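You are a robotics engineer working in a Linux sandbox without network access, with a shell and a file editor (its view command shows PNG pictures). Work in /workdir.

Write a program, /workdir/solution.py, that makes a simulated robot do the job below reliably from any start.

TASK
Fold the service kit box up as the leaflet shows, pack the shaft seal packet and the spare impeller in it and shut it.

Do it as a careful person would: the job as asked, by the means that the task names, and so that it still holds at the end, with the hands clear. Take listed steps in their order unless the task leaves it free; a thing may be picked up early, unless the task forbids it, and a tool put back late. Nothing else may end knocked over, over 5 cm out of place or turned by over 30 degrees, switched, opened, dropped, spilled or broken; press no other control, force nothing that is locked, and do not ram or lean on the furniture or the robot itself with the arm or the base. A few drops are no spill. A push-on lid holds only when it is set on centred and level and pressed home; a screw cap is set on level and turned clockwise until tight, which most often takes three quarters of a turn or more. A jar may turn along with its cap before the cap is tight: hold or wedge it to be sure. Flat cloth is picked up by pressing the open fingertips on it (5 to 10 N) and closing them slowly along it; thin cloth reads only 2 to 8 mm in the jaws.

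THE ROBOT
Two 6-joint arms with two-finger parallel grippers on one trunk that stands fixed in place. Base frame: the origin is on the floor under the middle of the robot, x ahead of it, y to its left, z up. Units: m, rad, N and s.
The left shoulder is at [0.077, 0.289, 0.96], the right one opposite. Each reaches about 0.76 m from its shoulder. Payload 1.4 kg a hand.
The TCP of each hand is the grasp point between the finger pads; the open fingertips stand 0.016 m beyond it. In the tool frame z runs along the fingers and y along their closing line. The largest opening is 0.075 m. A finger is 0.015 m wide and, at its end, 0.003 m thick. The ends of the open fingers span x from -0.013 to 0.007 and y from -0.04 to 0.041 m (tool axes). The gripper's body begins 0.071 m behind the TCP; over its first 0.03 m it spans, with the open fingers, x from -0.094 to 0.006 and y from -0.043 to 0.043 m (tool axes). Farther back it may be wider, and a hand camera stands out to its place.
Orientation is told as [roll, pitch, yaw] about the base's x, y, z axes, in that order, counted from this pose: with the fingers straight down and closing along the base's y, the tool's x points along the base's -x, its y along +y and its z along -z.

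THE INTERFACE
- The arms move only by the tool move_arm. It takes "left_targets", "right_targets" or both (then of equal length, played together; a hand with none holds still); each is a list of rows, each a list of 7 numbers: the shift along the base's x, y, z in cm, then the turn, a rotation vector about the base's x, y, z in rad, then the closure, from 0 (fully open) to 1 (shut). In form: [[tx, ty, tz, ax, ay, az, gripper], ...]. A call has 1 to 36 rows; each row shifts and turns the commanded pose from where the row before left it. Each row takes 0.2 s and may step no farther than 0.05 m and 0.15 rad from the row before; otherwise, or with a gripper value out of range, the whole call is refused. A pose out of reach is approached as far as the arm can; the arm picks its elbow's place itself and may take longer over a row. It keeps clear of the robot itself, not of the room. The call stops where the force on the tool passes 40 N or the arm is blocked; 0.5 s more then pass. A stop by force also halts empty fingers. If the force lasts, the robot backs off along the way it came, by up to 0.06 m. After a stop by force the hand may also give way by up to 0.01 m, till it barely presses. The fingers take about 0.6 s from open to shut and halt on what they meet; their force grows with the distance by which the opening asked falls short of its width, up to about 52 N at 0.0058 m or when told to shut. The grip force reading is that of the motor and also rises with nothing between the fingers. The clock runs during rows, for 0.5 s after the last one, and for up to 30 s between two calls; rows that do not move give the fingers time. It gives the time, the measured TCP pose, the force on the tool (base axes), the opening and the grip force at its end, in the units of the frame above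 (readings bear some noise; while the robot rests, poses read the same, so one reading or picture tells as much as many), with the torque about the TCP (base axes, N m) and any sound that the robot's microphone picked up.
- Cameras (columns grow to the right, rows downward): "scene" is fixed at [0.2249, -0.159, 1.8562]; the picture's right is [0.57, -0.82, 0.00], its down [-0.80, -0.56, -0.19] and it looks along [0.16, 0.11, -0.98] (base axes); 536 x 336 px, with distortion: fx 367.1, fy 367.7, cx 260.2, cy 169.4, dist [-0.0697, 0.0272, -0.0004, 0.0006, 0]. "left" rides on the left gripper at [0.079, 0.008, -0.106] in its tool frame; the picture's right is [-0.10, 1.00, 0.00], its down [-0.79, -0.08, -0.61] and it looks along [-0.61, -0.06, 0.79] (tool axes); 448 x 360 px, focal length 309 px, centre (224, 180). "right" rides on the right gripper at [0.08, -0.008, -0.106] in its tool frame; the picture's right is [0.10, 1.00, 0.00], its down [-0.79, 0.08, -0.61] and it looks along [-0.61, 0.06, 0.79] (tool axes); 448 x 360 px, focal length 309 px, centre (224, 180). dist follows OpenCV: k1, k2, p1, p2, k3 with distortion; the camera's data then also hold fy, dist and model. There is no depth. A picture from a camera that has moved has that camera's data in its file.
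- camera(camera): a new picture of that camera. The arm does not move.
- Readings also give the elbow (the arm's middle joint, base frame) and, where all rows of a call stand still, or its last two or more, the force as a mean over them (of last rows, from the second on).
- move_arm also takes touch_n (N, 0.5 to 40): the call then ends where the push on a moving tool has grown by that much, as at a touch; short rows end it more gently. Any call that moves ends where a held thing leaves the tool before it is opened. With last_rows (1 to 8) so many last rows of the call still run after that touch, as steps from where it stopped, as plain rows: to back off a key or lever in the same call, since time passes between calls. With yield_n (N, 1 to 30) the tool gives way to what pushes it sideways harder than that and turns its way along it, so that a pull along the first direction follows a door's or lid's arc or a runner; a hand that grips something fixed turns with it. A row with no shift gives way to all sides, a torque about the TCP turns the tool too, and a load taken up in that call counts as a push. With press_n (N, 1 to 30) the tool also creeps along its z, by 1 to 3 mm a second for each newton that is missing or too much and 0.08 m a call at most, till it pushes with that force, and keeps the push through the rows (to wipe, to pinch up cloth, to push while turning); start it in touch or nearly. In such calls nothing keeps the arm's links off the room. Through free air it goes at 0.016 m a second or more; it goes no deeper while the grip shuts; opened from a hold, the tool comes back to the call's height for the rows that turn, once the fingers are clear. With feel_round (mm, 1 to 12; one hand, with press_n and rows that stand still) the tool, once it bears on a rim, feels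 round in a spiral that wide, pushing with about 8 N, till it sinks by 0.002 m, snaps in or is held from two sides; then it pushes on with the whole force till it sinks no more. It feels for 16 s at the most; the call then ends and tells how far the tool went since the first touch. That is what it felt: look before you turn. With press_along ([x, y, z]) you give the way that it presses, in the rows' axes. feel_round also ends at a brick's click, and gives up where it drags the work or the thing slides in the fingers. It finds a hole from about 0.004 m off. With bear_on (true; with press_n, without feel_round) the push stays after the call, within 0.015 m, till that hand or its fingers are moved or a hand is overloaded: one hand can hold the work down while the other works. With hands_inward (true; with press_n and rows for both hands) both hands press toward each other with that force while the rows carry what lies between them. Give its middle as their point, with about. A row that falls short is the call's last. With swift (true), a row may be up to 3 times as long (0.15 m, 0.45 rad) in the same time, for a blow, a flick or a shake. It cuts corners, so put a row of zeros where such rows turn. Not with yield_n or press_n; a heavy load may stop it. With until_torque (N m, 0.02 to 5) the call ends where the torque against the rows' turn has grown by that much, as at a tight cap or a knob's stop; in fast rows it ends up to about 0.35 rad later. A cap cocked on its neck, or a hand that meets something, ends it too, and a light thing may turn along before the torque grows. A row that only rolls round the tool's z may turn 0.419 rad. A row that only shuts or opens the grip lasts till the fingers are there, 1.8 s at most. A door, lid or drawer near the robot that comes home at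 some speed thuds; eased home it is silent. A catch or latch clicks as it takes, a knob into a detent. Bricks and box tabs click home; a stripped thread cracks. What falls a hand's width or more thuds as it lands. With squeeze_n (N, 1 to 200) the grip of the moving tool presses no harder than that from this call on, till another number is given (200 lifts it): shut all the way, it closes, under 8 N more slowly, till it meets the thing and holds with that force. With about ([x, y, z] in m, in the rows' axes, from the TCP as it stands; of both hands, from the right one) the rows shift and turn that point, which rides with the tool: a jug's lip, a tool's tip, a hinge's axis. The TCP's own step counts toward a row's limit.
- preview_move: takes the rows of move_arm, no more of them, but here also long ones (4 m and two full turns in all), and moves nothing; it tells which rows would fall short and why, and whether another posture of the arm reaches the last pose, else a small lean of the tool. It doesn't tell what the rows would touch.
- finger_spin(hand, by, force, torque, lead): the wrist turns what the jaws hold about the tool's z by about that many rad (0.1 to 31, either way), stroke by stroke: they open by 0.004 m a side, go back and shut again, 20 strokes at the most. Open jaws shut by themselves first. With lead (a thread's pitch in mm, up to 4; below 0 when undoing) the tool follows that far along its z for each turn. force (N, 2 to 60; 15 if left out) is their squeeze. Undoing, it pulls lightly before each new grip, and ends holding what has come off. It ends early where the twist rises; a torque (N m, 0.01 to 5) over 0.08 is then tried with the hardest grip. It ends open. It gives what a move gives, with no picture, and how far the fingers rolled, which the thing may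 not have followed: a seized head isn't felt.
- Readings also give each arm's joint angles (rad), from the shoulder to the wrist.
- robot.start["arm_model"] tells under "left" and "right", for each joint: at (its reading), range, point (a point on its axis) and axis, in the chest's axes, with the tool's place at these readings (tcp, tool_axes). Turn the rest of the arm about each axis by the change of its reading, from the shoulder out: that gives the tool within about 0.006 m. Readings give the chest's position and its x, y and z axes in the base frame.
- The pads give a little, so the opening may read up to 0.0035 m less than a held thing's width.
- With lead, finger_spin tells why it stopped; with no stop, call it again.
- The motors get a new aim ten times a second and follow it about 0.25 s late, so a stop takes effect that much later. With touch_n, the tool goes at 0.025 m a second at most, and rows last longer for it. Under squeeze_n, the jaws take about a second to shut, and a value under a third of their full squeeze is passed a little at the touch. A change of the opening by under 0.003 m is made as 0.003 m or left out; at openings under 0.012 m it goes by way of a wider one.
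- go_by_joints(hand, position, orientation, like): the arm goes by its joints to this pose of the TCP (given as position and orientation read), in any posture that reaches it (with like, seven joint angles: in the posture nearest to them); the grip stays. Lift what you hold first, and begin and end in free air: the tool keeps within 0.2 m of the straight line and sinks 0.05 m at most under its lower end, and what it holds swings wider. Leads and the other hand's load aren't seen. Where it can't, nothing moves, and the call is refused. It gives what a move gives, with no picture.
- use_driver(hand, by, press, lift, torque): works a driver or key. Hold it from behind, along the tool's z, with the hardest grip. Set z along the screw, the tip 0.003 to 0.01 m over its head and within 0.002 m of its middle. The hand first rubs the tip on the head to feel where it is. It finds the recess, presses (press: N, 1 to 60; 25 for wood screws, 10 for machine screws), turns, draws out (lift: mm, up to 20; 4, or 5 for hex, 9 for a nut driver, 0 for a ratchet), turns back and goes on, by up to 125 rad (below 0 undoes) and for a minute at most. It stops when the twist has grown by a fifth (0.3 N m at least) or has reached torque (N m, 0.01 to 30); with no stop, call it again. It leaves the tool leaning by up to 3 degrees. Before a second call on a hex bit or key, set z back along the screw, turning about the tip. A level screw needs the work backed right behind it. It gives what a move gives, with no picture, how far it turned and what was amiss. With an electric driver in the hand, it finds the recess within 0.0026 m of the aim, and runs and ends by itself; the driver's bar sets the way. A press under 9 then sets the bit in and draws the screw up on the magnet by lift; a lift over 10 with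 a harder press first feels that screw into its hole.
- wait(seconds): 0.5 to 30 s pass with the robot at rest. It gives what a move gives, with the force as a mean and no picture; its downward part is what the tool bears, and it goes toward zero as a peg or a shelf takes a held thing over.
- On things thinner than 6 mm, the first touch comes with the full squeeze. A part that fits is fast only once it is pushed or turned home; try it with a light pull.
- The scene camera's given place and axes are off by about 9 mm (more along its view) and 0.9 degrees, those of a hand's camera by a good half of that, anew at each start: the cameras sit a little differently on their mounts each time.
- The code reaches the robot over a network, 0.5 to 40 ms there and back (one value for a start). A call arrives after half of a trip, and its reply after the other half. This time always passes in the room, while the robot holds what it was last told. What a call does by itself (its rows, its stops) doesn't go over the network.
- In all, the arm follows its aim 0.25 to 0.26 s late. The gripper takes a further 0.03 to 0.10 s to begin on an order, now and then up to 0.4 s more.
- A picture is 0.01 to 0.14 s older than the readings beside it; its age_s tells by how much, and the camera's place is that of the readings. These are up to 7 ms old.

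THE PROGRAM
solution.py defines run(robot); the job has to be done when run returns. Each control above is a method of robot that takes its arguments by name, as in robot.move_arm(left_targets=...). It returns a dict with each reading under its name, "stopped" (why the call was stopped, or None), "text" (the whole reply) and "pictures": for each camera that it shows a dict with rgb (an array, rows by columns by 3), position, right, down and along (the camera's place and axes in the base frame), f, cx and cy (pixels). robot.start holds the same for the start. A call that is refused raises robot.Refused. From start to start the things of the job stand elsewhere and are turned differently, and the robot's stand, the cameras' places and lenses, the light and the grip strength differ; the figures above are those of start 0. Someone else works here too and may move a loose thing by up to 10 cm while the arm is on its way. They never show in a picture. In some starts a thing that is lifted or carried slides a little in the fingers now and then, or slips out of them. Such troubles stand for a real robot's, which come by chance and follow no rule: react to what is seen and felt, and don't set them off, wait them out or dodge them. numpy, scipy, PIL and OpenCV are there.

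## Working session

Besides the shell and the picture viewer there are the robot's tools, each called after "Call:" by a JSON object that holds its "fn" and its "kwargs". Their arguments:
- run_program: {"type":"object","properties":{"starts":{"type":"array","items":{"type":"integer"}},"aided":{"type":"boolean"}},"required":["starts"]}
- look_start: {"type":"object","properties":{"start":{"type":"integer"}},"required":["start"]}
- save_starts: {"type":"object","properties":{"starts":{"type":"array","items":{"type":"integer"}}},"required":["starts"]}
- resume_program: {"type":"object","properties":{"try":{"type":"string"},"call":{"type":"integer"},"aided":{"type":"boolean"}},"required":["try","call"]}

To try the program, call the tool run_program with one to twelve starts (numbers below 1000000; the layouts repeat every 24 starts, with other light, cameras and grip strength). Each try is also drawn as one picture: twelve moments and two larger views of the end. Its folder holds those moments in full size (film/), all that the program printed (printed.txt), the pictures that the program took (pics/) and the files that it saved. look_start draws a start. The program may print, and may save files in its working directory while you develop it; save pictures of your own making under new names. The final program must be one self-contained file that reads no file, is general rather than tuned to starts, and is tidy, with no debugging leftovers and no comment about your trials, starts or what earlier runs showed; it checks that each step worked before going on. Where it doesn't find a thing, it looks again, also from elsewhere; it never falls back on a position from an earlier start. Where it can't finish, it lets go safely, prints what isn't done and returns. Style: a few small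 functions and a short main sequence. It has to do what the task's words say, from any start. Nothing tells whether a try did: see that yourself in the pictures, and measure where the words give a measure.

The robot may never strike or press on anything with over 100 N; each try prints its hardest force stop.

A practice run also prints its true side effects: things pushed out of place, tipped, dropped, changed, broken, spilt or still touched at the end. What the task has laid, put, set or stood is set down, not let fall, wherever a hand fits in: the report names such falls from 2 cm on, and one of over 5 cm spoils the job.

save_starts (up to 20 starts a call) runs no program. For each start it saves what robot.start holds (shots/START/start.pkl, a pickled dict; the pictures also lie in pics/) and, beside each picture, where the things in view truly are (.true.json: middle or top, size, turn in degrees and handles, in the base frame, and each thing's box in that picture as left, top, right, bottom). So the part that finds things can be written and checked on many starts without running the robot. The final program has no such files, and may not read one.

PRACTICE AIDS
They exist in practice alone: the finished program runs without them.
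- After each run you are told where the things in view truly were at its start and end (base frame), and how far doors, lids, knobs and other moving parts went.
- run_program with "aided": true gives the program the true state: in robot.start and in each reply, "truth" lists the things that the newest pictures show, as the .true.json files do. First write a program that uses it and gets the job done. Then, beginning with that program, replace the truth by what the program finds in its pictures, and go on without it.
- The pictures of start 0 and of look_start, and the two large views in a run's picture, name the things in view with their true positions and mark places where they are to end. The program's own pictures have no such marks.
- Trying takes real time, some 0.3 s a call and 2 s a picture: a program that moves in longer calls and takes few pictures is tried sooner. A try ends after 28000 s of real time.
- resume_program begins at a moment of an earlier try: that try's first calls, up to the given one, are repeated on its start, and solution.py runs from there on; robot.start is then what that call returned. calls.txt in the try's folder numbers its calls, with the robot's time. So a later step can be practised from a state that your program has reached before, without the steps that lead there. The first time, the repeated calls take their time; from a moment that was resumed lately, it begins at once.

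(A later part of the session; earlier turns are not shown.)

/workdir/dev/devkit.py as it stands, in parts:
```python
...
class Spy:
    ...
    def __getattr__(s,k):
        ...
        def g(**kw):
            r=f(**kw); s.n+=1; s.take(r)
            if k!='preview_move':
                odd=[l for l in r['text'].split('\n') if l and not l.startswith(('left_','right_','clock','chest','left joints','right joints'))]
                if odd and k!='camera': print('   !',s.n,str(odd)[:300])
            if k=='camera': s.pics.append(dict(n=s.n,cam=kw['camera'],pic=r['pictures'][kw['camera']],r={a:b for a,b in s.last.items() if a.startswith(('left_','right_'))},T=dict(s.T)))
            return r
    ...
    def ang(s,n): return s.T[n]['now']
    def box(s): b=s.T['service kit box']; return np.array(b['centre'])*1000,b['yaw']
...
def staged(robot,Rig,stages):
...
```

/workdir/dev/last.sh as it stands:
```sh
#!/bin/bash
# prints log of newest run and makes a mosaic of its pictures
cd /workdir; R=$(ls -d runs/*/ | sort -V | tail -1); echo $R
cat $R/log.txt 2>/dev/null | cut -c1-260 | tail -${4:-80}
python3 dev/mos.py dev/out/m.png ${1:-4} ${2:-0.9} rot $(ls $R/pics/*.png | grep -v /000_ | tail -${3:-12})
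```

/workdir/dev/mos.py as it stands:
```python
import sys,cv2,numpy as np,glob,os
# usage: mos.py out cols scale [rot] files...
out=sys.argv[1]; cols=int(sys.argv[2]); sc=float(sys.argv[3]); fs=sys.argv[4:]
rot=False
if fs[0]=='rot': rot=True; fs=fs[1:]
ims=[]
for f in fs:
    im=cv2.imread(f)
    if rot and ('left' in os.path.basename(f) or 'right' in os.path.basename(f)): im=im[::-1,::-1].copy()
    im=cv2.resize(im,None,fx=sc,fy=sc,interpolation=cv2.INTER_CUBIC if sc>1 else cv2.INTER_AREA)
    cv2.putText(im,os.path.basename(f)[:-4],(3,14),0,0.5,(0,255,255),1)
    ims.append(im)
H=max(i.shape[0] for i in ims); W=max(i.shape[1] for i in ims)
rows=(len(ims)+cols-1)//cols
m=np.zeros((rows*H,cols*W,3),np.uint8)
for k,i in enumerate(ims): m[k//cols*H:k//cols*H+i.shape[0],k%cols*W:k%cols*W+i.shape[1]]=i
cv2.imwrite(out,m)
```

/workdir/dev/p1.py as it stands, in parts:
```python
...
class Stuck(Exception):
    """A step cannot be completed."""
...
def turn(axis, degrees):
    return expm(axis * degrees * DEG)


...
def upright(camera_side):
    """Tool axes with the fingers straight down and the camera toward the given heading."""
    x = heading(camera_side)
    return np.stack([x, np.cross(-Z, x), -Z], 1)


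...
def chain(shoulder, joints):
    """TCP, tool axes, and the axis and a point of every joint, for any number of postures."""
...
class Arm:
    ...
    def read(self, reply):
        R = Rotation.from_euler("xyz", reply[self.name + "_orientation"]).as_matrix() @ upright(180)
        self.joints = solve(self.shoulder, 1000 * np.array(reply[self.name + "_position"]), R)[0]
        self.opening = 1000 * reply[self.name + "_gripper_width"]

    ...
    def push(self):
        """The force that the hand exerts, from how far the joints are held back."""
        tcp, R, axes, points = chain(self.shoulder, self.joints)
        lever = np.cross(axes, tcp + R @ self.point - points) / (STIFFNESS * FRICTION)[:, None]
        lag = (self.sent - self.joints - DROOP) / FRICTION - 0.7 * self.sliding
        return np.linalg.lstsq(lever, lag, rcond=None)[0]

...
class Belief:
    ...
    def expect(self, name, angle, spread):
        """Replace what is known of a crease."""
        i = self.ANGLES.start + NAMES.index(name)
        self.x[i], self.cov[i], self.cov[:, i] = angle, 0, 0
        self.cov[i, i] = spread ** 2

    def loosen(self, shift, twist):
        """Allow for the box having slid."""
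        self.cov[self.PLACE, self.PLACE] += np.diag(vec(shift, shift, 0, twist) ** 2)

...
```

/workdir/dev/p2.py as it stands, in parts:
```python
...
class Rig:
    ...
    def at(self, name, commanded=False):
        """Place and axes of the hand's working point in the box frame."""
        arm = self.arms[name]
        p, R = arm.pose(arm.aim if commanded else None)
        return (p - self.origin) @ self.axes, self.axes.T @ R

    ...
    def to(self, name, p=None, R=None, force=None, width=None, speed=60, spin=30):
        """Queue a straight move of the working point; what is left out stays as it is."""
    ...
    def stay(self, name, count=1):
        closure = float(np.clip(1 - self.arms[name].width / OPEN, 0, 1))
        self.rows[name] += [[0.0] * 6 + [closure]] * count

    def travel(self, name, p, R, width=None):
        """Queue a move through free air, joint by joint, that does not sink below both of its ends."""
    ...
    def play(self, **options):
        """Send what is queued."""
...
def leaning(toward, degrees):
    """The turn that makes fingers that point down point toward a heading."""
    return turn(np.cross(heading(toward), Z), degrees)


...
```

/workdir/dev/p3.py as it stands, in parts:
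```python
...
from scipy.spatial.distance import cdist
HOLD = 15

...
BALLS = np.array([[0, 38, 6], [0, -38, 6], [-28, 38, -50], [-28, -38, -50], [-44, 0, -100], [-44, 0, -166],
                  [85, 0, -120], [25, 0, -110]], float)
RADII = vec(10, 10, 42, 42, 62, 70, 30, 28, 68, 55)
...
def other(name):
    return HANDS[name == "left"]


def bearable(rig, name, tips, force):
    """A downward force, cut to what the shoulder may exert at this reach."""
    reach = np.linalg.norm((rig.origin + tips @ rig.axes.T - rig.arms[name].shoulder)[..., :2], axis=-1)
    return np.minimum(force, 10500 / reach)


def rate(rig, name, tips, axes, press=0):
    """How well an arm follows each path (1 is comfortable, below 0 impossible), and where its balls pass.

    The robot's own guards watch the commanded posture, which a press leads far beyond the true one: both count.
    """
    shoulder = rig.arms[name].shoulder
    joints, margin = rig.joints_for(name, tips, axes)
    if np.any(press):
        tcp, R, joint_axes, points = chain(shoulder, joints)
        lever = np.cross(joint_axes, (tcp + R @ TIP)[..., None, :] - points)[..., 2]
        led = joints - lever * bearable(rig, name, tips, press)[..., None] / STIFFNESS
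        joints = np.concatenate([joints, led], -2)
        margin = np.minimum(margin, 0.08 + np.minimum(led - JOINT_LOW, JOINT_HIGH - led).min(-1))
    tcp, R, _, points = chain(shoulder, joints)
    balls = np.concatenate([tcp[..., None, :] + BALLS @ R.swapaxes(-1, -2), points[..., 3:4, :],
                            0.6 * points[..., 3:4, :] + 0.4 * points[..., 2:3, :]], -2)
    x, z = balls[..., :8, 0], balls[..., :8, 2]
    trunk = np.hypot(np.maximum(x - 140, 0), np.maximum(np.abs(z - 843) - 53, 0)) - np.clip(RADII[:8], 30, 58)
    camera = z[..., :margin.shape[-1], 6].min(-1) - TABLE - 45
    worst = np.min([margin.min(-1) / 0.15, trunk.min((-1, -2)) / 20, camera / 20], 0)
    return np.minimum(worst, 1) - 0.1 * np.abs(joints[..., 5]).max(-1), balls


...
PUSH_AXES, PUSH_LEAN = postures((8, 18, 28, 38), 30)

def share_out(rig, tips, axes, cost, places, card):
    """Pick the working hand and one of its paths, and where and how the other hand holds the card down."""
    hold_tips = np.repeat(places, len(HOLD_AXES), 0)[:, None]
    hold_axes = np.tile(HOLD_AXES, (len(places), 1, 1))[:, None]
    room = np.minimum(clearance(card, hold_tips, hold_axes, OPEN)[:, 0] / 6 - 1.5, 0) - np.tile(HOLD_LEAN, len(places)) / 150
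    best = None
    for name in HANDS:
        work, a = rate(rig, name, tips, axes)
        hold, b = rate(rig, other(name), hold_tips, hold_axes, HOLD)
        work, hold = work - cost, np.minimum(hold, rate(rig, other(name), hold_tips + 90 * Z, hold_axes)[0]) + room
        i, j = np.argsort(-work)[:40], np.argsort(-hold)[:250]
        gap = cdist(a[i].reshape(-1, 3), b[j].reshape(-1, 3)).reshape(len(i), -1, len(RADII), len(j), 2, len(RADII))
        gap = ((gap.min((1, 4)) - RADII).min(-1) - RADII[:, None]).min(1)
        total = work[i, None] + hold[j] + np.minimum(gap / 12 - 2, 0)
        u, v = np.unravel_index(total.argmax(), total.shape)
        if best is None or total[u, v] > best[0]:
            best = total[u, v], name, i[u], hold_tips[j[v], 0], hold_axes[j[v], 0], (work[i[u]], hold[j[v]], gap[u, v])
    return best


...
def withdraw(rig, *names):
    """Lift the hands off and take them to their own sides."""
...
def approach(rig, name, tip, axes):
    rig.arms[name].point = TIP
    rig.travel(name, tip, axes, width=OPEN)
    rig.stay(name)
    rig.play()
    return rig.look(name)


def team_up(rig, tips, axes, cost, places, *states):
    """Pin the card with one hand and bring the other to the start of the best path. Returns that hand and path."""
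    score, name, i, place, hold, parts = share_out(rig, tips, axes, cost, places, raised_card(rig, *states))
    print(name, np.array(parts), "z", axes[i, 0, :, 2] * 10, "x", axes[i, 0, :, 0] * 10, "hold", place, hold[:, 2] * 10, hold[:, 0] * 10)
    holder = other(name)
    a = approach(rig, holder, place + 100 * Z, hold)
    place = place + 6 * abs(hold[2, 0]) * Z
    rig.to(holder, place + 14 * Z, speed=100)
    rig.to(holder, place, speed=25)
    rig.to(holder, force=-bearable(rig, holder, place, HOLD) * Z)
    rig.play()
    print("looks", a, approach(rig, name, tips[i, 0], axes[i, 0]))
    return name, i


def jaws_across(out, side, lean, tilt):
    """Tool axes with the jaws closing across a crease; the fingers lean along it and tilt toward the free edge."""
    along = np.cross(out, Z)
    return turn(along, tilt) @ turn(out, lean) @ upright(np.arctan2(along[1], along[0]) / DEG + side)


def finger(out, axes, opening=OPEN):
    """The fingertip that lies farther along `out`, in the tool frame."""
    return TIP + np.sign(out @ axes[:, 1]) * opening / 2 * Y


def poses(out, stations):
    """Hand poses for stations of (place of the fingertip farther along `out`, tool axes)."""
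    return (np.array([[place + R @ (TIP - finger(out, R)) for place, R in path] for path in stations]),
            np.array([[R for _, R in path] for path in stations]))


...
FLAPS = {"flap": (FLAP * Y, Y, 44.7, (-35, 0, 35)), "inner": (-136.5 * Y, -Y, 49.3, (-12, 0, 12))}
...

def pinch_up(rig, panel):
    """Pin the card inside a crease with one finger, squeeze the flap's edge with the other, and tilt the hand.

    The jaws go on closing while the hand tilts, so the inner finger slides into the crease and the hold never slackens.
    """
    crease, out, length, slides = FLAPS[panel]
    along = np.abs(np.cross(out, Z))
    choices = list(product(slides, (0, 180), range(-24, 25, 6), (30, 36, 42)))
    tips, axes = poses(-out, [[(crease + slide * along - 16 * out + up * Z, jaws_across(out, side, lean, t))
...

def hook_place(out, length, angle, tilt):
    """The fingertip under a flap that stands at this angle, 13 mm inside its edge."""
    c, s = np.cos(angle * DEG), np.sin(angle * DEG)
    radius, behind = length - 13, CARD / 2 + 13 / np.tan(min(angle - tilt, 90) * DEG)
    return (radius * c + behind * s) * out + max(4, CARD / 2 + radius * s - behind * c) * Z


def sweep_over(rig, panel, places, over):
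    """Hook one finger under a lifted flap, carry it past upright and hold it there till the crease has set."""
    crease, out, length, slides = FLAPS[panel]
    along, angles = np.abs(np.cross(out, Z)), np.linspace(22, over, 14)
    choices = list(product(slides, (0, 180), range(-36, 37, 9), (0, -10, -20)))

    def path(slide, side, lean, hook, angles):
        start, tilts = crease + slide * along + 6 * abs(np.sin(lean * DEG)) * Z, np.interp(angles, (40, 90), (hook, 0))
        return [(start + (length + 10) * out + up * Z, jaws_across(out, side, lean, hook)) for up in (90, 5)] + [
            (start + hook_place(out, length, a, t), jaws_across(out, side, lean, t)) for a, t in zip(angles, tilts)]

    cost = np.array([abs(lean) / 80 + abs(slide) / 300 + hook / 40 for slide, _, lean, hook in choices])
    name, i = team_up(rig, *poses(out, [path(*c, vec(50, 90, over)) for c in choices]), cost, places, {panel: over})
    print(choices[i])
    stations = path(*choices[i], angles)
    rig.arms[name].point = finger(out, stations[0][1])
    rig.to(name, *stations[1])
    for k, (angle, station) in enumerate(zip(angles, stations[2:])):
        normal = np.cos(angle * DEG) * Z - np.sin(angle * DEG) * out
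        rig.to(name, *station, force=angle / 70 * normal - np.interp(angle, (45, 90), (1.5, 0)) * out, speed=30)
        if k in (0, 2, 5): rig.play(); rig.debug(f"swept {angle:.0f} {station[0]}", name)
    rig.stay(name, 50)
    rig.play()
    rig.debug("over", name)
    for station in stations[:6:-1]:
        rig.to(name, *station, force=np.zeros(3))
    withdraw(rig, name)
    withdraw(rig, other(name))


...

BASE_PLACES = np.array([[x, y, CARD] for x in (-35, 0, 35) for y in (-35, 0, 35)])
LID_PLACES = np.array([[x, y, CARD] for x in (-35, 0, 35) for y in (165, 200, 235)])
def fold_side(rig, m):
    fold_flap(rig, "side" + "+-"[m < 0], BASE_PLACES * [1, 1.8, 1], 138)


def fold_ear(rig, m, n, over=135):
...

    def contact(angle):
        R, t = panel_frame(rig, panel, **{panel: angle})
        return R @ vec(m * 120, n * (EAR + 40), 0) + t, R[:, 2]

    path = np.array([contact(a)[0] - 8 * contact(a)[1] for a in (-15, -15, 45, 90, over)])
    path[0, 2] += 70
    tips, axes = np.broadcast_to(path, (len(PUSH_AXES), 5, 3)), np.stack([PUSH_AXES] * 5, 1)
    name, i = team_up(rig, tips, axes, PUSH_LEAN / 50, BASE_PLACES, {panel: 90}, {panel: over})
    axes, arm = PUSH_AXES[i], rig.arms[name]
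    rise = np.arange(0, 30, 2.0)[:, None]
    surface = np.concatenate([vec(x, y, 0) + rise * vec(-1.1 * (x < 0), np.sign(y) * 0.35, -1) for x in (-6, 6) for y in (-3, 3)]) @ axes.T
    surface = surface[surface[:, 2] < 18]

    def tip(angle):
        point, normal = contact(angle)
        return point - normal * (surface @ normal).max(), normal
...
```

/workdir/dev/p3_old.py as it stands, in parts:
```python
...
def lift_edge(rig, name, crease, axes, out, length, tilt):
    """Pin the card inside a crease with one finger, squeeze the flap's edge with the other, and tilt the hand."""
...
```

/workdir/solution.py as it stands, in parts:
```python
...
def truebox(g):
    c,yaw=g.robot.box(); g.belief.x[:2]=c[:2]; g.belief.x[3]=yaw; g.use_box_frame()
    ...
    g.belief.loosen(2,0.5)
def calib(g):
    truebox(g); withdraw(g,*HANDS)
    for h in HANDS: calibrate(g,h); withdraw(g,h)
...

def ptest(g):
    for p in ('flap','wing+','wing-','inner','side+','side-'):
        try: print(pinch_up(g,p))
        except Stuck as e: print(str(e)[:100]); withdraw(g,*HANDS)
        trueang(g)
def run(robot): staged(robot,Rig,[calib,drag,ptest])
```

```bash
cd /workdir; rm -f dev/ck/*ptest*; dev/last.sh 4 0.8 12 2>&1| grep -v '^    \|^  File'
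```

```text
runs/044_start21/
resume (np.float64(0.00040000000000001146), '/workdir/dev/ck/030_start21_drag.key')
pinch flap left (0, 180, 0, 42) 0.9317225967210134 0.8225806451612904
[36 65s] pinched 22 l:[ -1.2 260.3   2.5] P[ -0.5   0.5 -20.8] w59.4 g12.6 box[444  77 742] 18 t0 
[37 66s] tilted l:[  0.8 268.2   3.4] P[ -0.    1.8 -21.4] w42.6 g0.0 box[446  73 742] 18 t0 
   ! 38 ["left hand out of reach, approached as far as the arm can: row 1 (row 1: the arm can't take that pose from this posture; short by 0.0 m and 0.07 rad)"]
a move was cut short: clock: 67.9
left_position: [0.3509, 0.3499, 0.7749]
left_orientation: [0.468, 
pinch wing+ left (0, 180, 0, 42) 0.8806285032935428 0.967741935483871
   ! 43 ['stops so far: 1, the hardest at 40 N', 'stopped in row 4 (left hand): the force on the tool passed its limit at 40 N (the readings are from after the stop); the commanded pose is now the measured one']
a move was cut short: stopped in row 4 (left hand): the force on the tool passed its limit at 40 N (
   ! 44 ['stops so far: 1, the hardest at 40 N']
   ! 46 ['stops so far: 1, the hardest at 40 N']
pinch wing- left (0, 0, 0, 42) 0.872567248564933 0.987012987012987
   ! 48 ['stops so far: 1, the hardest at 40 N']
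   ! 49 ['stops so far: 1, the hardest at 40 N']
[49 90s] pinched 22 l:[-71.9 214.3   2.6] P[  1.1   1.2 -22.3] w56.6 g12.4 box[444  70 742] 19 t0 
   ! 50 ['stops so far: 1, the hardest at 40 N']
[50 91s] tilted l:[-80.4 213.4   4.2] P[ -0.8   1.  -23.5] w45.8 g7.2 box[445  70 742] 19 t0 w-=27
   ! 51 ['stops so far: 1, the hardest at 40 N']
   ! 52 ['stops so far: 1, the hardest at 40 N']
[52 106s] tilted l:[-80.5 213.4   3.1] P[ -1.5   1.  -23.6] w41.2 g17.4 box[445  70 742] 19 t0 w-=44
   ! 53 ['stops so far: 1, the hardest at 40 N']
True
   ! 55 ['stops so far: 1, the hardest at 40 N']
pinch inner right (-12, 0, 12, 42) 0.9553752035317311 0.9863013698630136
   ! 57 ['stops so far: 1, the hardest at 40 N']
   ! 58 ['stops so far: 1, the hardest at 40 N']
[58 122s] pinched 22 r:[ -13.9 -123.3   -0.9] P[  0.7   0.1 -19. ] w68.0 g8.8 box[445  68 742] 19 t0 w-=22
   ! 59 ['stops so far: 1, the hardest at 40 N']
[59 124s] tilted r:[ -13.  -133.     0.3] P[  0.8  -0.4 -22.1] w47.3 g0.0 box[445  71 742] 19 t0 w-=22 in=1
   ! 60 ['stops so far: 1, the hardest at 40 N']
False
   ! 62 ['stops so far: 1, the hardest at 40 N']
pinch side+ left (0, 180, -24, 42) 0.9041942077292395 0.9550561797752809
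   ! 64 ['stops so far: 1, the hardest at 40 N']
   ! 65 ['stops so far: 1, the hardest at 40 N']
[65 139s] pinched 20 l:[71.2  3.8  2.9] P[  0.2   0.5 -17.9] w70.3 g7.2 box[447  72 741] 19 t0 w-=22 in=1
   ! 66 ['stops so far: 1, the hardest at 40 N']
[66 140s] tilted l:[72.2  7.5  2. ] P[  2.1  -0.  -22.1] w51.7 g0.1 box[445  72 741] 19 t0 w-=22 in=1 s+=1
   ! 67 ['stops so far: 1, the hardest at 40 N']
False
   ! 69 ['stops so far: 1, the hardest at 40 N']
pinch side- left (0, 0, 12, 42) 0.8760691007869212 0.9736842105263158
   ! 71 ['stops so far: 1, the hardest at 40 N']
   ! 72 ['stops so far: 1, the hardest at 40 N']
[72 157s] pinched 22 l:[-79.1   2.9   3.5] P[  1.    0.2 -20.3] w65.5 g10.5 box[443  70 741] 18 t0 w-=22 in=1 s+=1
   ! 73 ['stops so far: 1, the hardest at 40 N']
[73 158s] tilted l:[-85.1   0.2   5.4] P[ -0.3   0.4 -22.5] w51.7 g0.0 box[445  71 741] 19 t0 w-=22 in=1 s+=1
   ! 74 ['stops so far: 1, the hardest at 40 N']
False
   ! 76 ['stops so far: 1, the hardest at 40 N']
[76 166s] == ptest box[445  71 741] 19 t0 w-=22 s+=1 | est[449.1  59.8 742.8  17.5] s+=1 in=2 w-=22
```

```bash
cd /workdir; sed -i "s/if l and not l.startswith(('left_'/if l and not l.startswith(('stops so far','left_'/" dev/devkit.py; python3 - <<'EOF'
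s=open('/workdir/solution.py').read()
s=s[:s.index('def ptest(')]+'''
def ptest(g):
    name='left'; arm=g.arms[name]; m=-1
    out=m*X; along=np.cross(out,Z); crease=vec(m*86.5,35,0); panel='side-'
    ax=leaning(250,-35)@upright(250); place=vec(40,-45,3)
    approach(g,'right',place+100*Z,ax); g.to('right',place+14*Z); g.to('right',place+3*Z,speed=25); g.to('right',force=-16*Z); g.play()
    print(approach(g,name,crease+90*Z+40*out,turn(X,-20)@upright(90)))
    for kind,tau,lean,N in [('A',t,l,N) for N in (8,) for t in (-6,-20) for l in (6,18,30)]+[('A',-12,24,5),('A',-12,24,11)]+[('B',t,l,8) for t in (5,-8,-20) for l in (10,28)]:
        axes=turn(along,tau)@turn(X,-lean)@upright(90 if kind=='A' else 0); w=75 if kind=='A' else 0
        sd=np.sign(out@axes[:,1])
        C=np.array([[x,y,16] for x in(-6,6) for y in ((sd*37.5,sd*40.5) if kind=='A' else (-3,3))]); W=C@axes.T
        low=W[:,2].min(); k=np.argmin(W@out+100*(W[:,2]>low+2.6)); arm.point=C[k]; h=W[k,2]-low
        e=crease+53.5*out+h*Z
        ez=rate(g,name,(e+axes@(TIP-arm.point))[None],axes[None])[0]
        if ez<-0.2: print(kind,tau,lean,'no',ez); continue
        try:
            g.travel(name,e+7*out+35*Z,axes,width=w); g.to(name,e+7*out+15*Z); g.stay(name,4); g.to(name,e+7*out,speed=25); g.to(name,force=-4*Z); g.play(squeeze_n=20)
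            xx=lambda:(g.at(name)[0]-e)[[0,2]]
            o=[f'{kind,tau,lean,N} h{h:.1f} {xx()}']
            g.to(name,e,force=-4*Z-2*out,speed=25); g.play(); o.append(f'{xx()}')
            g.to(name,force=-3*Z-N*out); g.to('right',force=-16*Z+0.5*N*out); g.stay(name,2); g.play(); o.append(f'{xx()} P{g.push(name)}')
            q=g.at(name)[0]
            for t in(7,14):
                T=turn(along,t); g.to(name,q-53.5*out+T@(53.5*out),force=T@(-N*out+0.5*Z),speed=20); g.stay(name,2); g.play(); o.append(f'| {xx()} a{g.robot.ang(panel):.1f}')
            print(*o,g.robot.box()[0][:2])
        except Stuck as ex: print(kind,tau,lean,'stuck')
        g.to(name,force=0*Z); g.to('right',force=-16*Z); g.to(name,e+12*out+20*Z); g.play()
    withdraw(g,name); withdraw(g,'right')
def run(robot): staged(robot,Rig,[calib,drag,ptest])
'''
open('/workdir/solution.py','w').write(s)
EOF
```

```text
(no output)
```

Call:
{"fn": "resume_program", "kwargs": {"try": "030_start21", "call": 32, "aided": true}}

```text
start 21: the program ran to its end; ended at 75 s after 9 calls; force stops 0; side effects: kit box is still touched; picture: runs/045_start21/film.png
truly, at the start (base frame, m): service kit box middle [0.501, 0.055, 0.741], turned 19.0 degrees; shaft seal packet middle [0.767, -0.179, 0.749], turned -83.0 degrees; service kit box inside top [0.5, 0.056, 0.743], turned 19.0 degrees; spare impeller middle [0.632, -0.221, 0.748], turned -42.0 degrees; service kit box lid flap middle [0.407, 0.334, 0.741], turned to 0.0 degrees (shut 90.0, open 0.0); service kit box left front ear middle [0.426, -0.079, 0.741], turned to -0.0 degrees (shut 90.0, open 0.0); service kit box lid middle [0.436, 0.245, 0.741], turned to 0.0 degrees (shut 90.0, open 0.0); service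 kit box left side middle [0.393, 0.018, 0.741], turned to -0.0 degrees (shut 90.0, open 0.0); service kit box left lid wing middle [0.339, 0.216, 0.741], turned to 0.0 degrees (shut 90.0, open 0.0); service kit box right lid wing middle [0.532, 0.281, 0.741], turned to 0.0 degrees (shut 90.0, open 0.0); service kit box inner wall middle [0.552, -0.1, 0.741], turned to -0.0 degrees (shut 90.0, open 0.0); service kit box wall top middle [0.543, -0.072, 0.741], turned to -0.0 degrees (shut 90.0, open 0.0); service kit box front wall middle [0.534, -0.043, 0.741], turned to -0.0 degrees (shut 90.0, open 0.0); service kit box left back ear middle [0.361, 0.116, 0.741], turned to 0.0 degrees (shut 90.0, open 0.0); service kit box back wall middle [0.468, 0.152, 0.741], turned to -0.0 degrees (shut 90.0, open 0.0); service kit box right back ear middle [0.575, 0.188, 0.741], turned to 0.0 degrees (shut 90.0, open 0.0)
truly, at the end (base frame, m): service kit box middle [0.445, 0.075, 0.741], turned 18.0 degrees; shaft seal packet middle [0.767, -0.179, 0.749], turned -83.0 degrees; service kit box inside top [0.444, 0.077, 0.743], turned 18.0 degrees; spare impeller middle [0.632, -0.221, 0.748], turned -42.0 degrees; service kit box left side middle [0.338, 0.04, 0.742], turned to 0.0 degrees (shut 90.0, open 0.0); service kit box front wall middle [0.478, -0.022, 0.742], turned to 0.1 degrees (shut 90.0, open 0.0); service kit box left back ear middle [0.305, 0.137, 0.742], turned to 0.0 degrees (shut 90.0, open 0.0); service kit box wall top middle [0.487, -0.051, 0.742], turned to 0.6 degrees (shut 90.0, open 0.0); service kit box right front ear middle [0.585, 0.014, 0.742], turned to 0.2 degrees (shut 90.0, open 0.0); service kit box right side middle [0.552, 0.111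, 0.742], turned to 0.1 degrees (shut 90.0, open 0.0); service kit box inner wall middle [0.496, -0.079, 0.742], turned to -0.0 degrees (shut 90.0, open 0.0); service kit box back wall middle [0.412, 0.173, 0.742], turned to -0.0 degrees (shut 90.0, open 0.0); service kit box left front ear middle [0.37, -0.058, 0.742], turned to 0.0 degrees (shut 90.0, open 0.0); service kit box right back ear middle [0.52, 0.209, 0.742], turned to 0.0 degrees (shut 90.0, open 0.0); service kit box left lid wing middle [0.283, 0.237, 0.742], turned to 0.3 degrees (shut 90.0, open 0.0); service kit box lid middle [0.381, 0.266, 0.742], turned to -0.0 degrees (shut 90.0, open 0.0)
truly, parts that move: service kit box lid flap turns from 90 (shut) to 0 (open) degrees: 0 at the start, 0 to 0 on the way, 0 at the end; service kit box left front ear turns from 90 (shut) to 0 (open) degrees: -0 at the start, -0 to -0 on the way, 0 at the end; service kit box lid turns from 90 (shut) to 0 (open) degrees: 0 at the start, 0 to 0 on the way, -0 at the end; service kit box left side turns from 90 (shut) to 0 (open) degrees: -0 at the start, -0 to -0 on the way, 0 at the end; service kit box left lid wing turns from 90 (shut) to 0 (open) degrees: 0 at the start, 0 to 0.3 on the way, 0.3 at the end; service kit box right lid wing turns from 90 (shut) to 0 (open) degrees: 0 at the start, 0 to 0.2 on the way, 0.2 at the end; service kit box inner wall turns from 90 (shut) to 0 (open) degrees: -0 at the start, -0 to -0 on the way, -0 at the end; service kit box wall top turns from 90 (shut) to 0 (open) degrees: -0 at the start, -0 to 0.6 on the way, 0.6 at the end
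```

```bash
cd /workdir; rm -f dev/ck/*ptest*; dev/last.sh 3 1.0 3 2>&1| grep -v '^    \|^  File'
```

```text
runs/045_start21/
resume (np.float64(0.00040000000000001146), '/workdir/dev/ck/030_start21_drag.key')
0.971830985915493
   ! 40 ['left hand out of reach, approached as far as the arm can: row 1 (row 1: the arm would meet the other arm; short by 0.01 m and 0.035 rad)', 'right hand out of reach, approached as far as the arm can: row 1 (row 1: the arm would meet the other arm; sho
A -6 6 stuck
   ! 41 ['stopped in row 6 (right hand): the arm was blocked (hand on something outside); the commanded pose is now the measured one']
Traceback (most recent call last):
p1.Stuck: a move was cut short: stopped in row 6 (right hand): the arm was blocked (hand on something outside); the commanded pose is now the measured one

[41 75s] failed l:[-137.    34.8   10.5] P[ 0.   0.  -0.9] w75.0 g0.1 r:[ 40.4 -44.8   5.4] P[ 0.1  0.1 -0.3] w74.7 g0.1 box[445  75 741] 18 t0  | est[448.4  64.5 742.5  17.5] 
```

```bash
cd /workdir; sed -i "s/ax=leaning(250,-35)@upright(250); place=vec(40,-45,3)/ax=leaning(250,-30)@upright(250); place=vec(95,-30,3)/; s/crease=vec(m\*86.5,35,0)/crease=vec(m*86.5,10,0)/" solution.py
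```

```text
(no output)
```

Call:
{"fn": "resume_program", "kwargs": {"try": "030_start21", "call": 32, "aided": true}}

```text
start 21: the program ran to its end; ended at 61 s after 2 calls; force stops 0; side effects: none; picture: runs/046_start21/film.png
truly, at the start (base frame, m): service kit box middle [0.501, 0.055, 0.741], turned 19.0 degrees; shaft seal packet middle [0.767, -0.179, 0.749], turned -83.0 degrees; service kit box inside top [0.5, 0.056, 0.743], turned 19.0 degrees; spare impeller middle [0.632, -0.221, 0.748], turned -42.0 degrees; service kit box lid flap middle [0.407, 0.334, 0.741], turned to 0.0 degrees (shut 90.0, open 0.0); service kit box left front ear middle [0.426, -0.079, 0.741], turned to -0.0 degrees (shut 90.0, open 0.0); service kit box lid middle [0.436, 0.245, 0.741], turned to 0.0 degrees (shut 90.0, open 0.0); service kit box left side middle [0.393, 0.018, 0.741], turned to -0.0 degrees (shut 90.0, open 0.0); service kit box left lid wing middle [0.339, 0.216, 0.741], turned to 0.0 degrees (shut 90.0, open 0.0); service kit box right lid wing middle [0.532, 0.281, 0.741], turned to 0.0 degrees (shut 90.0, open 0.0); service kit box inner wall middle [0.552, -0.1, 0.741], turned to -0.0 degrees (shut 90.0, open 0.0); service kit box wall top middle [0.543, -0.072, 0.741], turned to -0.0 degrees (shut 90.0, open 0.0); service kit box front wall middle [0.534, -0.043, 0.741], turned to -0.0 degrees (shut 90.0, open 0.0); service kit box left back ear middle [0.361, 0.116, 0.741], turned to 0.0 degrees (shut 90.0, open 0.0); service kit box back wall middle [0.468, 0.152, 0.741], turned to -0.0 degrees (shut 90.0, open 0.0); service kit box right back ear middle [0.575, 0.188, 0.741], turned to 0.0 degrees (shut 90.0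, open 0.0)
truly, at the end (base frame, m): service kit box middle [0.445, 0.075, 0.742], turned 18.0 degrees; shaft seal packet middle [0.767, -0.179, 0.749], turned -83.0 degrees; service kit box inside top [0.444, 0.077, 0.743], turned 18.0 degrees; spare impeller middle [0.632, -0.221, 0.748], turned -42.0 degrees; service kit box front wall middle [0.477, -0.023, 0.742], turned to -0.0 degrees (shut 90.0, open 0.0); service kit box right front ear middle [0.584, 0.014, 0.742], turned to 0.2 degrees (shut 90.0, open 0.0); service kit box right side middle [0.552, 0.111, 0.742], turned to 0.0 degrees (shut 90.0, open 0.0); service kit box wall top middle [0.487, -0.051, 0.742], turned to 0.6 degrees (shut 90.0, open 0.0); service kit box inner wall middle [0.496, -0.079, 0.742], turned to -0.0 degrees (shut 90.0, open 0.0); service kit box back wall middle [0.412, 0.173, 0.742], turned to -0.0 degrees (shut 90.0, open 0.0); service kit box left front ear middle [0.37, -0.058, 0.742], turned to 0.0 degrees (shut 90.0, open 0.0); service kit box left side middle [0.337, 0.04, 0.742], turned to 0.0 degrees (shut 90.0, open 0.0); service kit box right back ear middle [0.52, 0.208, 0.742], turned to 0.0 degrees (shut 90.0, open 0.0); service kit box lid flap middle [0.352, 0.355, 0.742], turned to 0.0 degrees (shut 90.0, open 0.0); service kit box left lid wing middle [0.283, 0.237, 0.742], turned to 0.3 degrees (shut 90.0, open 0.0); service kit box lid middle [0.381, 0.266, 0.741], turned to 0.0 degrees (shut 90.0, open 0.0)
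truly, parts that move: service kit box lid flap turns from 90 (shut) to 0 (open) degrees: 0 at the start, 0 to 0 on the way, 0 at the end; service kit box left front ear turns from 90 (shut) to 0 (open) degrees: -0 at the start, -0 to -0 on the way, 0 at the end; service kit box lid turns from 90 (shut) to 0 (open) degrees: 0 at the start, 0 to 0 on the way, 0 at the end; service kit box left side turns from 90 (shut) to 0 (open) degrees: -0 at the start, -0 to -0 on the way, 0 at the end; service kit box left lid wing turns from 90 (shut) to 0 (open) degrees: 0 at the start, 0 to 0.3 on the way, 0.3 at the end; service kit box right lid wing turns from 90 (shut) to 0 (open) degrees: 0 at the start, 0 to 0.2 on the way, 0.2 at the end; service kit box inner wall turns from 90 (shut) to 0 (open) degrees: -0 at the start, -0 to -0 on the way, -0 at the end; service kit box wall top turns from 90 (shut) to 0 (open) degrees: -0 at the start, -0 to 0.6 on the way, 0.6 at the end
```

```bash
cd /workdir; rm -f dev/ck/*ptest*; dev/last.sh 3 1.0 3 2>&1| grep -v '^    \|^  File'
```

```text
runs/046_start21/
resume (np.float64(0.00040000000000001146), '/workdir/dev/ck/030_start21_drag.key')
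Traceback (most recent call last):
p1.Stuck: a pose is out of the right arm's reach

[34 61s] failed l:[-63.4 296.9 189.9] P[-0.   0.2 -0.3] w75.0 g0.2 r:[ 45.8 -44.3  70.2] P[0.9 0.4 0.4] w75.0 g0.1 box[445  75 742] 18 t0  | est[450.   66.4 743.4  17.4] 
```

```bash
cd /workdir; cat > dev/dry.py <<'EOF'
"dry run: python3 dev/dry.py CHECKPOINT stage... ; arms follow their aims exactly"
import sys; sys.path.insert(0,'/workdir/dev'); sys.path.insert(0,'/workdir')
import solution as S, pickle, collections, time
from solution import *
class Fake:
    n=0; clock=0; T={}; last=collections.defaultdict(lambda:9.0)
    def ang(s,n): return 0
    def box(s): return np.zeros(3),0
def play(g,**o):
    for h,r in g.rows.items():
        r=np.array(r)
        if len(r):
            a,b=np.linalg.norm(r[:,:3],axis=1).max(),np.linalg.norm(r[:,3:6],axis=1).max()
            if a>5 or b>0.15: print('  ROW TOO LONG',h,a,b)
        arm=g.arms[h]; arm.joints=arm.aim; arm.opening=arm.width if arm.width>0 else 60
    def bl(arm):
        tcp,R,_,p=chain(arm.shoulder,arm.sent); return np.r_[tcp+BALLS@R.T,p[3:4],0.6*p[3:4]+0.4*p[2:3]]
    gap=(cdist(*map(bl,g.arms.values()))-RADII-RADII[:,None]).min()
    if gap<15: print('  GAP',round(gap))
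    g.rows={h:[] for h in HANDS}; g.grip={h:9 for h in HANDS}
Rig.play=play; Rig.picture=lambda g,c:None; Rig.look=lambda g,h:1; Rig.debug=lambda *a:None; S.trueang=lambda g:None; S.show=lambda *a,**k:None
g=pickle.load(open('/workdir/dev/ck/'+sys.argv[1]+'.pkl','rb'))[0]; g.robot=Fake()
for h,a in g.arms.items(): a.cal=g.belief.x[g.belief.CAL[h]]
for n in sys.argv[2:]:
    t=time.time(); getattr(S,n)(g); print('==',n,round(time.time()-t,1))
EOF
python3 - <<'EOF'
s=open('/workdir/solution.py').read()
s=s.replace("out=m*X; along=np.cross(out,Z); crease=vec(m*86.5,10,0); panel='side-'","out=Y; along=np.cross(out,Z); crease=vec(0,272,0); panel='flap'")
s=s.replace("ax=leaning(250,-30)@upright(250); place=vec(95,-30,3)","ax=leaning(200,-15)@upright(200); place=vec(0,-20,3)")
s=s.replace("53.5","44.7").replace("turn(X,-20)@upright(90)))","turn(Y,-15)@upright(180)))")
s=s.replace("axes=turn(along,tau)@turn(X,-lean)@upright(90 if kind=='A' else 0)","axes=turn(along,tau)@turn(Y,-lean)@upright(180 if kind=='A' else 270)")
s=s.replace("(g.at(name)[0]-e)[[0,2]]","(g.at(name)[0]-e)[[1,2]]")
open('/workdir/solution.py','w').write(s)
EOF
python3 dev/dry.py 030_start21_drag ptest | cut -c1-100
```

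```text
1
('A', -6, 6, 8) h0.3 [6.9 0. ] [-0.  0.] [-0.1  0. ] P[-0.1 -8.1 -3.4] | [-0.5  5.5] a0.0 | [-1.5 10
('A', -6, 18, 8) h0.3 [6.9 0. ] [-0.1  0. ] [-0.1  0. ] P[-0.  -8.  -2.9] | [-0.5  5.5] a0.0 | [-1.5
('A', -6, 30, 8) h0.3 [6.9 0.1] [-0.1  0. ] [-0.1  0.1] P[-0.3 -8.  -2.3] | [-0.5  5.6] a0.0 | [-1.5
('A', -20, 6, 8) h1.0 [7. 0.] [-0.  0.] [-0.1  0. ] P[-0.1 -8.1 -4. ] | [-0.4  5.5] a0.0 | [-1.4 10.
('A', -20, 18, 8) h1.0 [7.  0.1] [-0.  0.] [-0.   0.1] P[ 0.1 -8.1 -4.6] | [-0.4  5.5] a0.0 | [-1.4 
('A', -20, 30, 8) h1.0 [7.  0.1] [-0.  0.] [-0.   0.1] P[ 0.7 -8.1 -5.4] | [-0.4  5.6] a0.0 | [-1.4 
('A', -12, 24, 5) h0.6 [6.9 0.1] [-0.  0.] [-0.1  0.1] P[ 0.2 -4.9 -4. ] | [-0.4  5.5] a0.0 | [-1.4 
('A', -12, 24, 11) h0.6 [6.9 0.1] [-0.  0.] [-0.1  0.1] P[  0.1 -10.9  -3.9] | [-0.4  5.5] a0.0 | [-
('B', 5, 10, 8) h1.0 [7.  0.1] [-0.  0.] [-0.1  0.1] P[ 0.3 -8.2 -5.4] | [-0.4  5.6] a0.0 | [-1.4 10
('B', 5, 28, 8) h0.0 [7.  0.1] [-0.   0.1] [-0.   0.1] P[ 1.3 -8.3 -6.1] | [-0.4  5.7] a0.0 | [-1.4 
('B', -8, 10, 8) h1.7 [7.  0.1] [0. 0.] [0.  0.1] P[ 0.1 -8.4 -4.4] | [-0.3  5.6] a0.0 | [-1.3 10.9]
('B', -8, 28, 8) h1.7 [7.  0.1] [0.  0.1] [0.  0.1] P[ 0.9 -8.5 -4.9] | [-0.3  5.6] a0.0 | [-1.3 11.
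('B', -20, 10, 8) h0.0 [7.  0.1] [0. 0.] [0.  0.1] P[ 0.1 -8.5 -4. ] | [-0.3  5.6] a0.0 | [-1.3 10.9
('B', -20, 28, 8) h0.0 [7.1 0.1] [0.  0.1] [0.1 0.1] P[ 0.7 -8.5 -4.4] | [-0.3  5.6] a0.0 | [-1.3 11
== ptest 0.4
```

Call:
{"fn": "resume_program", "kwargs": {"try": "030_start21", "call": 32, "aided": true}}

```text
start 21: the program ran to its end; ended at 227 s after 92 calls; force stops 0; side effects: none; picture: runs/047_start21/film.png
truly, at the start (base frame, m): service kit box middle [0.501, 0.055, 0.741], turned 19.0 degrees; shaft seal packet middle [0.767, -0.179, 0.749], turned -83.0 degrees; service kit box inside top [0.5, 0.056, 0.743], turned 19.0 degrees; spare impeller middle [0.632, -0.221, 0.748], turned -42.0 degrees; service kit box lid flap middle [0.407, 0.334, 0.741], turned to 0.0 degrees (shut 90.0, open 0.0); service kit box left front ear middle [0.426, -0.079, 0.741], turned to -0.0 degrees (shut 90.0, open 0.0); service kit box lid middle [0.436, 0.245, 0.741], turned to 0.0 degrees (shut 90.0, open 0.0); service kit box left side middle [0.393, 0.018, 0.741], turned to -0.0 degrees (shut 90.0, open 0.0); service kit box left lid wing middle [0.339, 0.216, 0.741], turned to 0.0 degrees (shut 90.0, open 0.0); service kit box right lid wing middle [0.532, 0.281, 0.741], turned to 0.0 degrees (shut 90.0, open 0.0); service kit box inner wall middle [0.552, -0.1, 0.741], turned to -0.0 degrees (shut 90.0, open 0.0); service kit box wall top middle [0.543, -0.072, 0.741], turned to -0.0 degrees (shut 90.0, open 0.0); service kit box front wall middle [0.534, -0.043, 0.741], turned to -0.0 degrees (shut 90.0, open 0.0); service kit box left back ear middle [0.361, 0.116, 0.741], turned to 0.0 degrees (shut 90.0, open 0.0);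 service kit box back wall middle [0.468, 0.152, 0.741], turned to -0.0 degrees (shut 90.0, open 0.0); service kit box right back ear middle [0.575, 0.188, 0.741], turned to 0.0 degrees (shut 90.0, open 0.0)
truly, at the end (base frame, m): service kit box middle [0.445, 0.074, 0.741], turned 18.0 degrees; shaft seal packet middle [0.767, -0.179, 0.749], turned -83.0 degrees; service kit box inside top [0.445, 0.075, 0.743], turned 18.0 degrees; spare impeller middle [0.632, -0.221, 0.748], turned -42.0 degrees; service kit box lid flap middle [0.354, 0.354, 0.742], turned to -0.1 degrees (shut 90.0, open 0.0); service kit box left lid wing middle [0.284, 0.236, 0.742], turned to 0.3 degrees (shut 90.0, open 0.0); service kit box lid middle [0.383, 0.265, 0.742], turned to -0.0 degrees (shut 90.0, open 0.0); service kit box right lid wing middle [0.479, 0.3, 0.742], turned to 0.2 degrees (shut 90.0, open 0.0); service kit box left back ear middle [0.306, 0.136, 0.742], turned to 0.0 degrees (shut 90.0, open 0.0); service kit box back wall middle [0.413, 0.172, 0.742], turned to 0.0 degrees (shut 90.0, open 0.0); service kit box right back ear middle [0.521, 0.206, 0.742], turned to 0.0 degrees (shut 90.0, open 0.0); service kit box left front ear middle [0.37, -0.059, 0.742], turned to 0.0 degrees (shut 90.0, open 0.0); service kit box left side middle [0.338, 0.038, 0.742], turned to 0.1 degrees (shut 90.0, open 0.0); service kit box inner wall middle [0.496, -0.081, 0.742], turned to -0.0 degrees (shut 90.0, open 0.0); service kit box wall top middle [0.487, -0.053, 0.742], turned to 0.5 degrees (shut 90.0, open 0.0); service kit box front wall middle [0.477, -0.025, 0.742], turned to 0.0 degrees (shut 90.0, open 0.0)
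truly, parts that move: service kit box lid flap turns from 90 (shut) to 0 (open) degrees: 0 at the start, -0.1 to 1.7 on the way, -0.1 at the end; service kit box left front ear turns from 90 (shut) to 0 (open) degrees: -0 at the start, -0 to -0 on the way, 0 at the end; service kit box lid turns from 90 (shut) to 0 (open) degrees: 0 at the start, -0.1 to 2.4 on the way, -0 at the end; service kit box left side turns from 90 (shut) to 0 (open) degrees: -0 at the start, -0 to 0.1 on the way, 0.1 at the end; service kit box left lid wing turns from 90 (shut) to 0 (open) degrees: 0 at the start, 0 to 0.3 on the way, 0.3 at the end; service kit box right lid wing turns from 90 (shut) to 0 (open) degrees: 0 at the start, 0 to 0.2 on the way, 0.2 at the end; service kit box inner wall turns from 90 (shut) to 0 (open) degrees: -0 at the start, -0 to -0 on the way, -0 at the end; service kit box wall top turns from 90 (shut) to 0 (open) degrees: -0 at the start, -0 to 0.6 on the way, 0.5 at the end
```

```bash
cd /workdir; rm -f dev/ck/*ptest*; dev/last.sh 3 1.0 3 2>&1| grep -v '^    \|^  File'
```

```text
runs/047_start21/
resume (np.float64(0.00040000000000001146), '/workdir/dev/ck/030_start21_drag.key')
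0.0
('A', -6, 6, 8) h0.3 [6.5 0. ] [ 5.  -0.1] [ 1.3 -0.3] P[ 0.1 -8.4 -2.1] | [1.5 4.4] a0.0 | [1.2 8.3] a0.0 [445.  75.]
('A', -6, 18, 8) h0.3 [6.8 0. ] [4.8 0.1] [1.2 0.1] P[ 0.  -8.2 -3.2] | [1.2 5.1] a0.1 | [ 0.9 10.6] a0.1 [445.  75.]
('A', -6, 30, 8) h0.3 [ 7.5 -0.3] [5.2 0.1] [3.1 0.2] P[ 1.6 -8.  -7.7] | [1.4 6.2] a0.1 | [ 1.2 10.9] a0.1 [445.  75.]
('A', -20, 6, 8) h1.0 [ 7.3 -0.4] [ 4.8 -0.2] [ 1.4 -0.1] P[-0.3 -8.5 -5.3] | [1.6 4.1] a0.1 | [ 1.2 10.3] a0.1 [445.  75.]
('A', -20, 18, 8) h1.0 [ 7.2 -0.3] [ 5.8 -0.1] [1.5 0.3] P[ 0.5 -8.5 -6.6] | [1.6 4.7] a0.0 | [1.3 9.8] a0.0 [445.  75.]
('A', -20, 30, 8) h1.0 [6.9 0.1] [5. 0.] [1.2 0.3] P[ 2.1 -8.6 -8.6] | [1.6 5.7] a-0.0 | [ 1.2 10.8] a-0.0 [445.  75.]
('A', -12, 24, 5) h0.6 [6.3 0.1] [4.9 0.1] [3.7 0.3] P[ 0.8 -5.5 -6.5] | [2.2 5.7] a0.0 | [ 2.2 11.1] a0.0 [445.  75.]
('A', -12, 24, 11) h0.6 [6.5 0.1] [ 4.8 -0. ] [0.1 0.3] P[  0.9 -10.9  -6.3] | [-0.1  5.9] a0.0 | [-0.1 10. ] a0.0 [445.  75.]
('B', 5, 10, 8) h1.0 [ 7.6 -0.3] [ 4.4 -0.3] [1.4 0.1] P[ 0.7 -8.7 -7.3] | [1.6 4.8] a0.5 | [1.4 9.6] a1.2 [445.  75.]
('B', 5, 28, 8) h0.0 [ 5.9 -0.8] [ 3.7 -0.6] [1.2 0.2] P[  3.3  -9.3 -10.7] | [1.5 6.3] a1.2 | [ 1.1 11.1] a1.7 [445.  74.]
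('B', -8, 10, 8) h1.7 [ 6.5 -0.2] [3.4 0.1] [1.1 0.5] P[ 0.4 -9.7 -7.6] | [1.1 6. ] a1.1 | [ 0.9 10.8] a1.1 [445.  74.]
('B', -8, 28, 8) h1.7 [ 5.1 -0.7] [ 2.9 -0.2] [0.5 0.5] P[  2.9 -10.4  -9.8] | [0.8 5.9] a1.0 | [0.5 9.5] a1.0 [445.  74.]
('B', -20, 10, 8) h0.0 [5.6 0.8] [3.6 1.5] [-24.7   6.3] P[-0.9  0.4  2. ] | [-51.1  19.3] a-0.1 | [-52.   23.5] a-0.1 [445.  74.]
('B', -20, 28, 8) h0.0 [4.9 0.7] [2.7 0.9] [-0.2  2.4] P[  4.4 -12.3 -12.2] | [-30.   10.7] a-0.1 | [-31.6  14.7] a-0.1 [445.  74.]
[124 227s] == ptest box[445  74 741] 18 t0  | est[449.3  63.9 742.4  17.4] 
```

```bash
cd /workdir; cp dev/p3.py dev/p3_pinch.py; python3 - <<'EOF'
s=open('dev/p3.py').read()
s=s.replace("def rate(rig, name, tips, axes, press=0):","def rate(rig, name, tips, axes, force=None):")
s=s.replace('''    if np.any(press):
        tcp, R, joint_axes, points = chain(shoulder, joints)
        lever = np.cross(joint_axes, (tcp + R @ TIP)[..., None, :] - points)[..., 2]
        led = joints - lever * bearable(rig, name, tips, press)[..., None] / STIFFNESS
''','''    if force is not None:
        tcp, R, joint_axes, points = chain(shoulder, joints)
        lever = np.cross(joint_axes, (tcp + R @ TIP)[..., None, :] - points)
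        led = joints + np.sum(lever * (force @ rig.axes.T)[..., None, :], -1) / STIFFNESS
''')
s=s.replace("def share_out(rig, tips, axes, cost, places, card):","def share_out(rig, tips, axes, force, cost, places, card):")
s=s.replace("work, a = rate(rig, name, tips, axes)","work, a = rate(rig, name, tips, axes, force)").replace("hold_axes, HOLD)","hold_axes, -HOLD * Z)")
s=s.replace("def team_up(rig, tips, axes, cost, places, *states):","def team_up(rig, tips, axes, force, cost, places, *states):").replace("share_out(rig, tips, axes, cost, places, raised","share_out(rig, tips, axes, force, cost, places, raised")
s=s.replace("bearable(rig, holder, place, HOLD)","HOLD").replace("HOLD = 15","HOLD = 16")
s=s.replace("team_up(rig, tips, axes, PUSH_LEAN / 50","team_up(rig, tips, axes, None, PUSH_LEAN / 50")
a=s.index('def bearable'); b=s.index('def rate'); s=s[:a]+s[b:]
a=s.index('def pinch_up'); b=s.index('def hook_place'); s=s[:a]+s[b:]
a=s.index('def sweep_over'); b=s.index('BASE_PLACES =')
s=s[:a]+'''def lift_edge(rig, name, crease, out, length, angle=48):
    """Press a fingertip against a flat flap's edge and carry the edge up by friction. Tells whether it came."""
    holder, edge = other(name), crease + length * out
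    rig.to(name, edge + 8 * out + 14 * Z, speed=100)
    rig.stay(name)
    rig.to(name, edge + 8 * out, speed=25)
    rig.to(name, force=-4 * Z)
    rig.to(name, edge, force=-3 * Z - 7.5 * out, speed=15)
    rig.to(holder, force=-HOLD * Z + 3 * out)
    rig.stay(name, 2)
    rig.play()
    rig.debug("at edge", name)
    crease = rig.at(name)[0] * [1, 1, 0] + crease[2] * Z - length * out
    for a in np.linspace(5, angle, 10):
        T = turn(np.cross(out, Z), a)
        rig.to(name, crease + length * T @ out, force=T @ (a / 30 * Z - 7 * out), speed=25)
    rig.stay(name, 25)
    rig.play()
    rig.debug("lifted", name)
    came = np.linalg.norm(rig.at(name)[0] - crease) > length - 7
    rig.to(name, force=np.zeros(3))
    rig.to(holder, force=-HOLD * Z)
    rig.to(name, crease + (length + 12) * out + 35 * Z)
    return came


def fold_flap(rig, panel, places, over):
    """Lift a flap's edge, hook the finger under it, carry it past upright and hold it till the crease has set."""
    crease, out, length, slides = FLAPS[panel]
    along, angles = np.abs(np.cross(out, Z)), np.linspace(22, over, 14)
    choices = list(product(slides, (0, 180), range(-36, 37, 9), (-8, -14, -20)))

    def path(slide, side, lean, tilt, angles):
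        start, tilts = crease + slide * along + 6 * abs(np.sin(lean * DEG)) * Z, np.interp(angles, (40, 90), (tilt, -5))
        return [(start + length * out + up * Z, jaws_across(out, side, lean, tilt)) for up in (90, 0)] + [
            (start + hook_place(out, length, a, t), jaws_across(out, side, lean, t)) for a, t in zip(angles, tilts)]

    cost = np.array([abs(lean) / 120 + abs(slide) / 300 + tilt / 60 for slide, _, lean, tilt in choices])
    forces = np.array([0 * Z, -3 * Z - 7.5 * out, -2 * out, -2 * out, -2 * Z - out])
    name, i = team_up(rig, *poses(out, [path(*c, vec(50, 90, over)) for c in choices]), forces, cost, places, {panel: over})
    print(panel, choices[i])
    _, (edge, axes), *stations = path(*choices[i], angles)
    rig.arms[name].point = finger(out, axes)
    if not any(lift_edge(rig, name, edge - length * out, out, length) for _ in range(3)):
        raise Stuck("the " + panel + " could not be lifted")
    rig.to(name, edge + 12 * out + 5 * Z)
    rig.play(); rig.debug("released", name)
    for k, (angle, station) in enumerate(zip(angles, stations)):
        normal = np.cos(angle * DEG) * Z - np.sin(angle * DEG) * out
        rig.to(name, *station, force=angle / 70 * normal - np.interp(angle, (45, 90), (1.5, 0)) * out, speed=30)
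        if k in (2, 5): rig.play(); rig.debug(f"swept {angle:.0f} {station[0]}", name)
    rig.stay(name, 50)
    rig.play()
    rig.debug("over", name)
    for station in stations[:4:-1]:
        rig.to(name, *station, force=np.zeros(3))
    withdraw(rig, name)
    withdraw(rig, other(name))
    rig.belief.loosen(3, 1)
    rig.belief.expect(panel, 0.58 * over, 6)


'''+s[b:]
s=s.replace("BASE_PLACES * [1, 1.8, 1], 138)","BASE_PLACES * [1.7, 1.6, 1], 138)")
open('dev/p3.py','w').write(s)
s=open('/workdir/solution.py').read()
s=s[:s.index('def ptest(')]+"def run(robot): staged(robot,Rig,[calib,drag,side1,side2,ear1,ear2])\n"
s=s.replace("def calib(g):\n    truebox(g)","def calib(g):\n    truebox(g)")
open('/workdir/solution.py','w').write(s)
EOF
python3 dev/dry.py 030_start21_drag side1 side2 ear1 ear2 | cut -c1-200
```

```text
left [ 0.7  0.9 33.3] z [-2.  -5.9 -7.8] x [-1.4  8.1 -5.7] hold [-59.5 -56.    3. ] [  0.   0. -10.] [-7.1  7.1  0. ]
looks 1 1
side+ (45, 180, -36, -14)
== side1 0.6
right [ 0.8  0.9 24.2] z [ 3.   4.5 -8.4] x [-1.6  8.9  4.3] hold [ 0. 56.  3.] [  0.   0. -10.] [-9.7 -2.6  0. ]
looks 1 1
side- (-45, 0, -27, -20)
== side2 0.5
right [ 0.2  0.7 24.5] z [ 5.3  3.1 -7.9] x [-7.7  5.5 -3.1] hold [ 0. 35.  3.] [ 1.3 -4.8 -8.7] [-2.2  8.4 -5. ]
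looks 1 1
== ear1 0.3
right [ 0.8  0.2 15.4] z [ 0.   1.4 -9.9] x [-8.7  5.   0.7] hold [ 0. 35.  3.] [-0.  -6.4 -7.7] [ 0.   7.7 -6.4]
looks 1 1
== ear2 0.3
```

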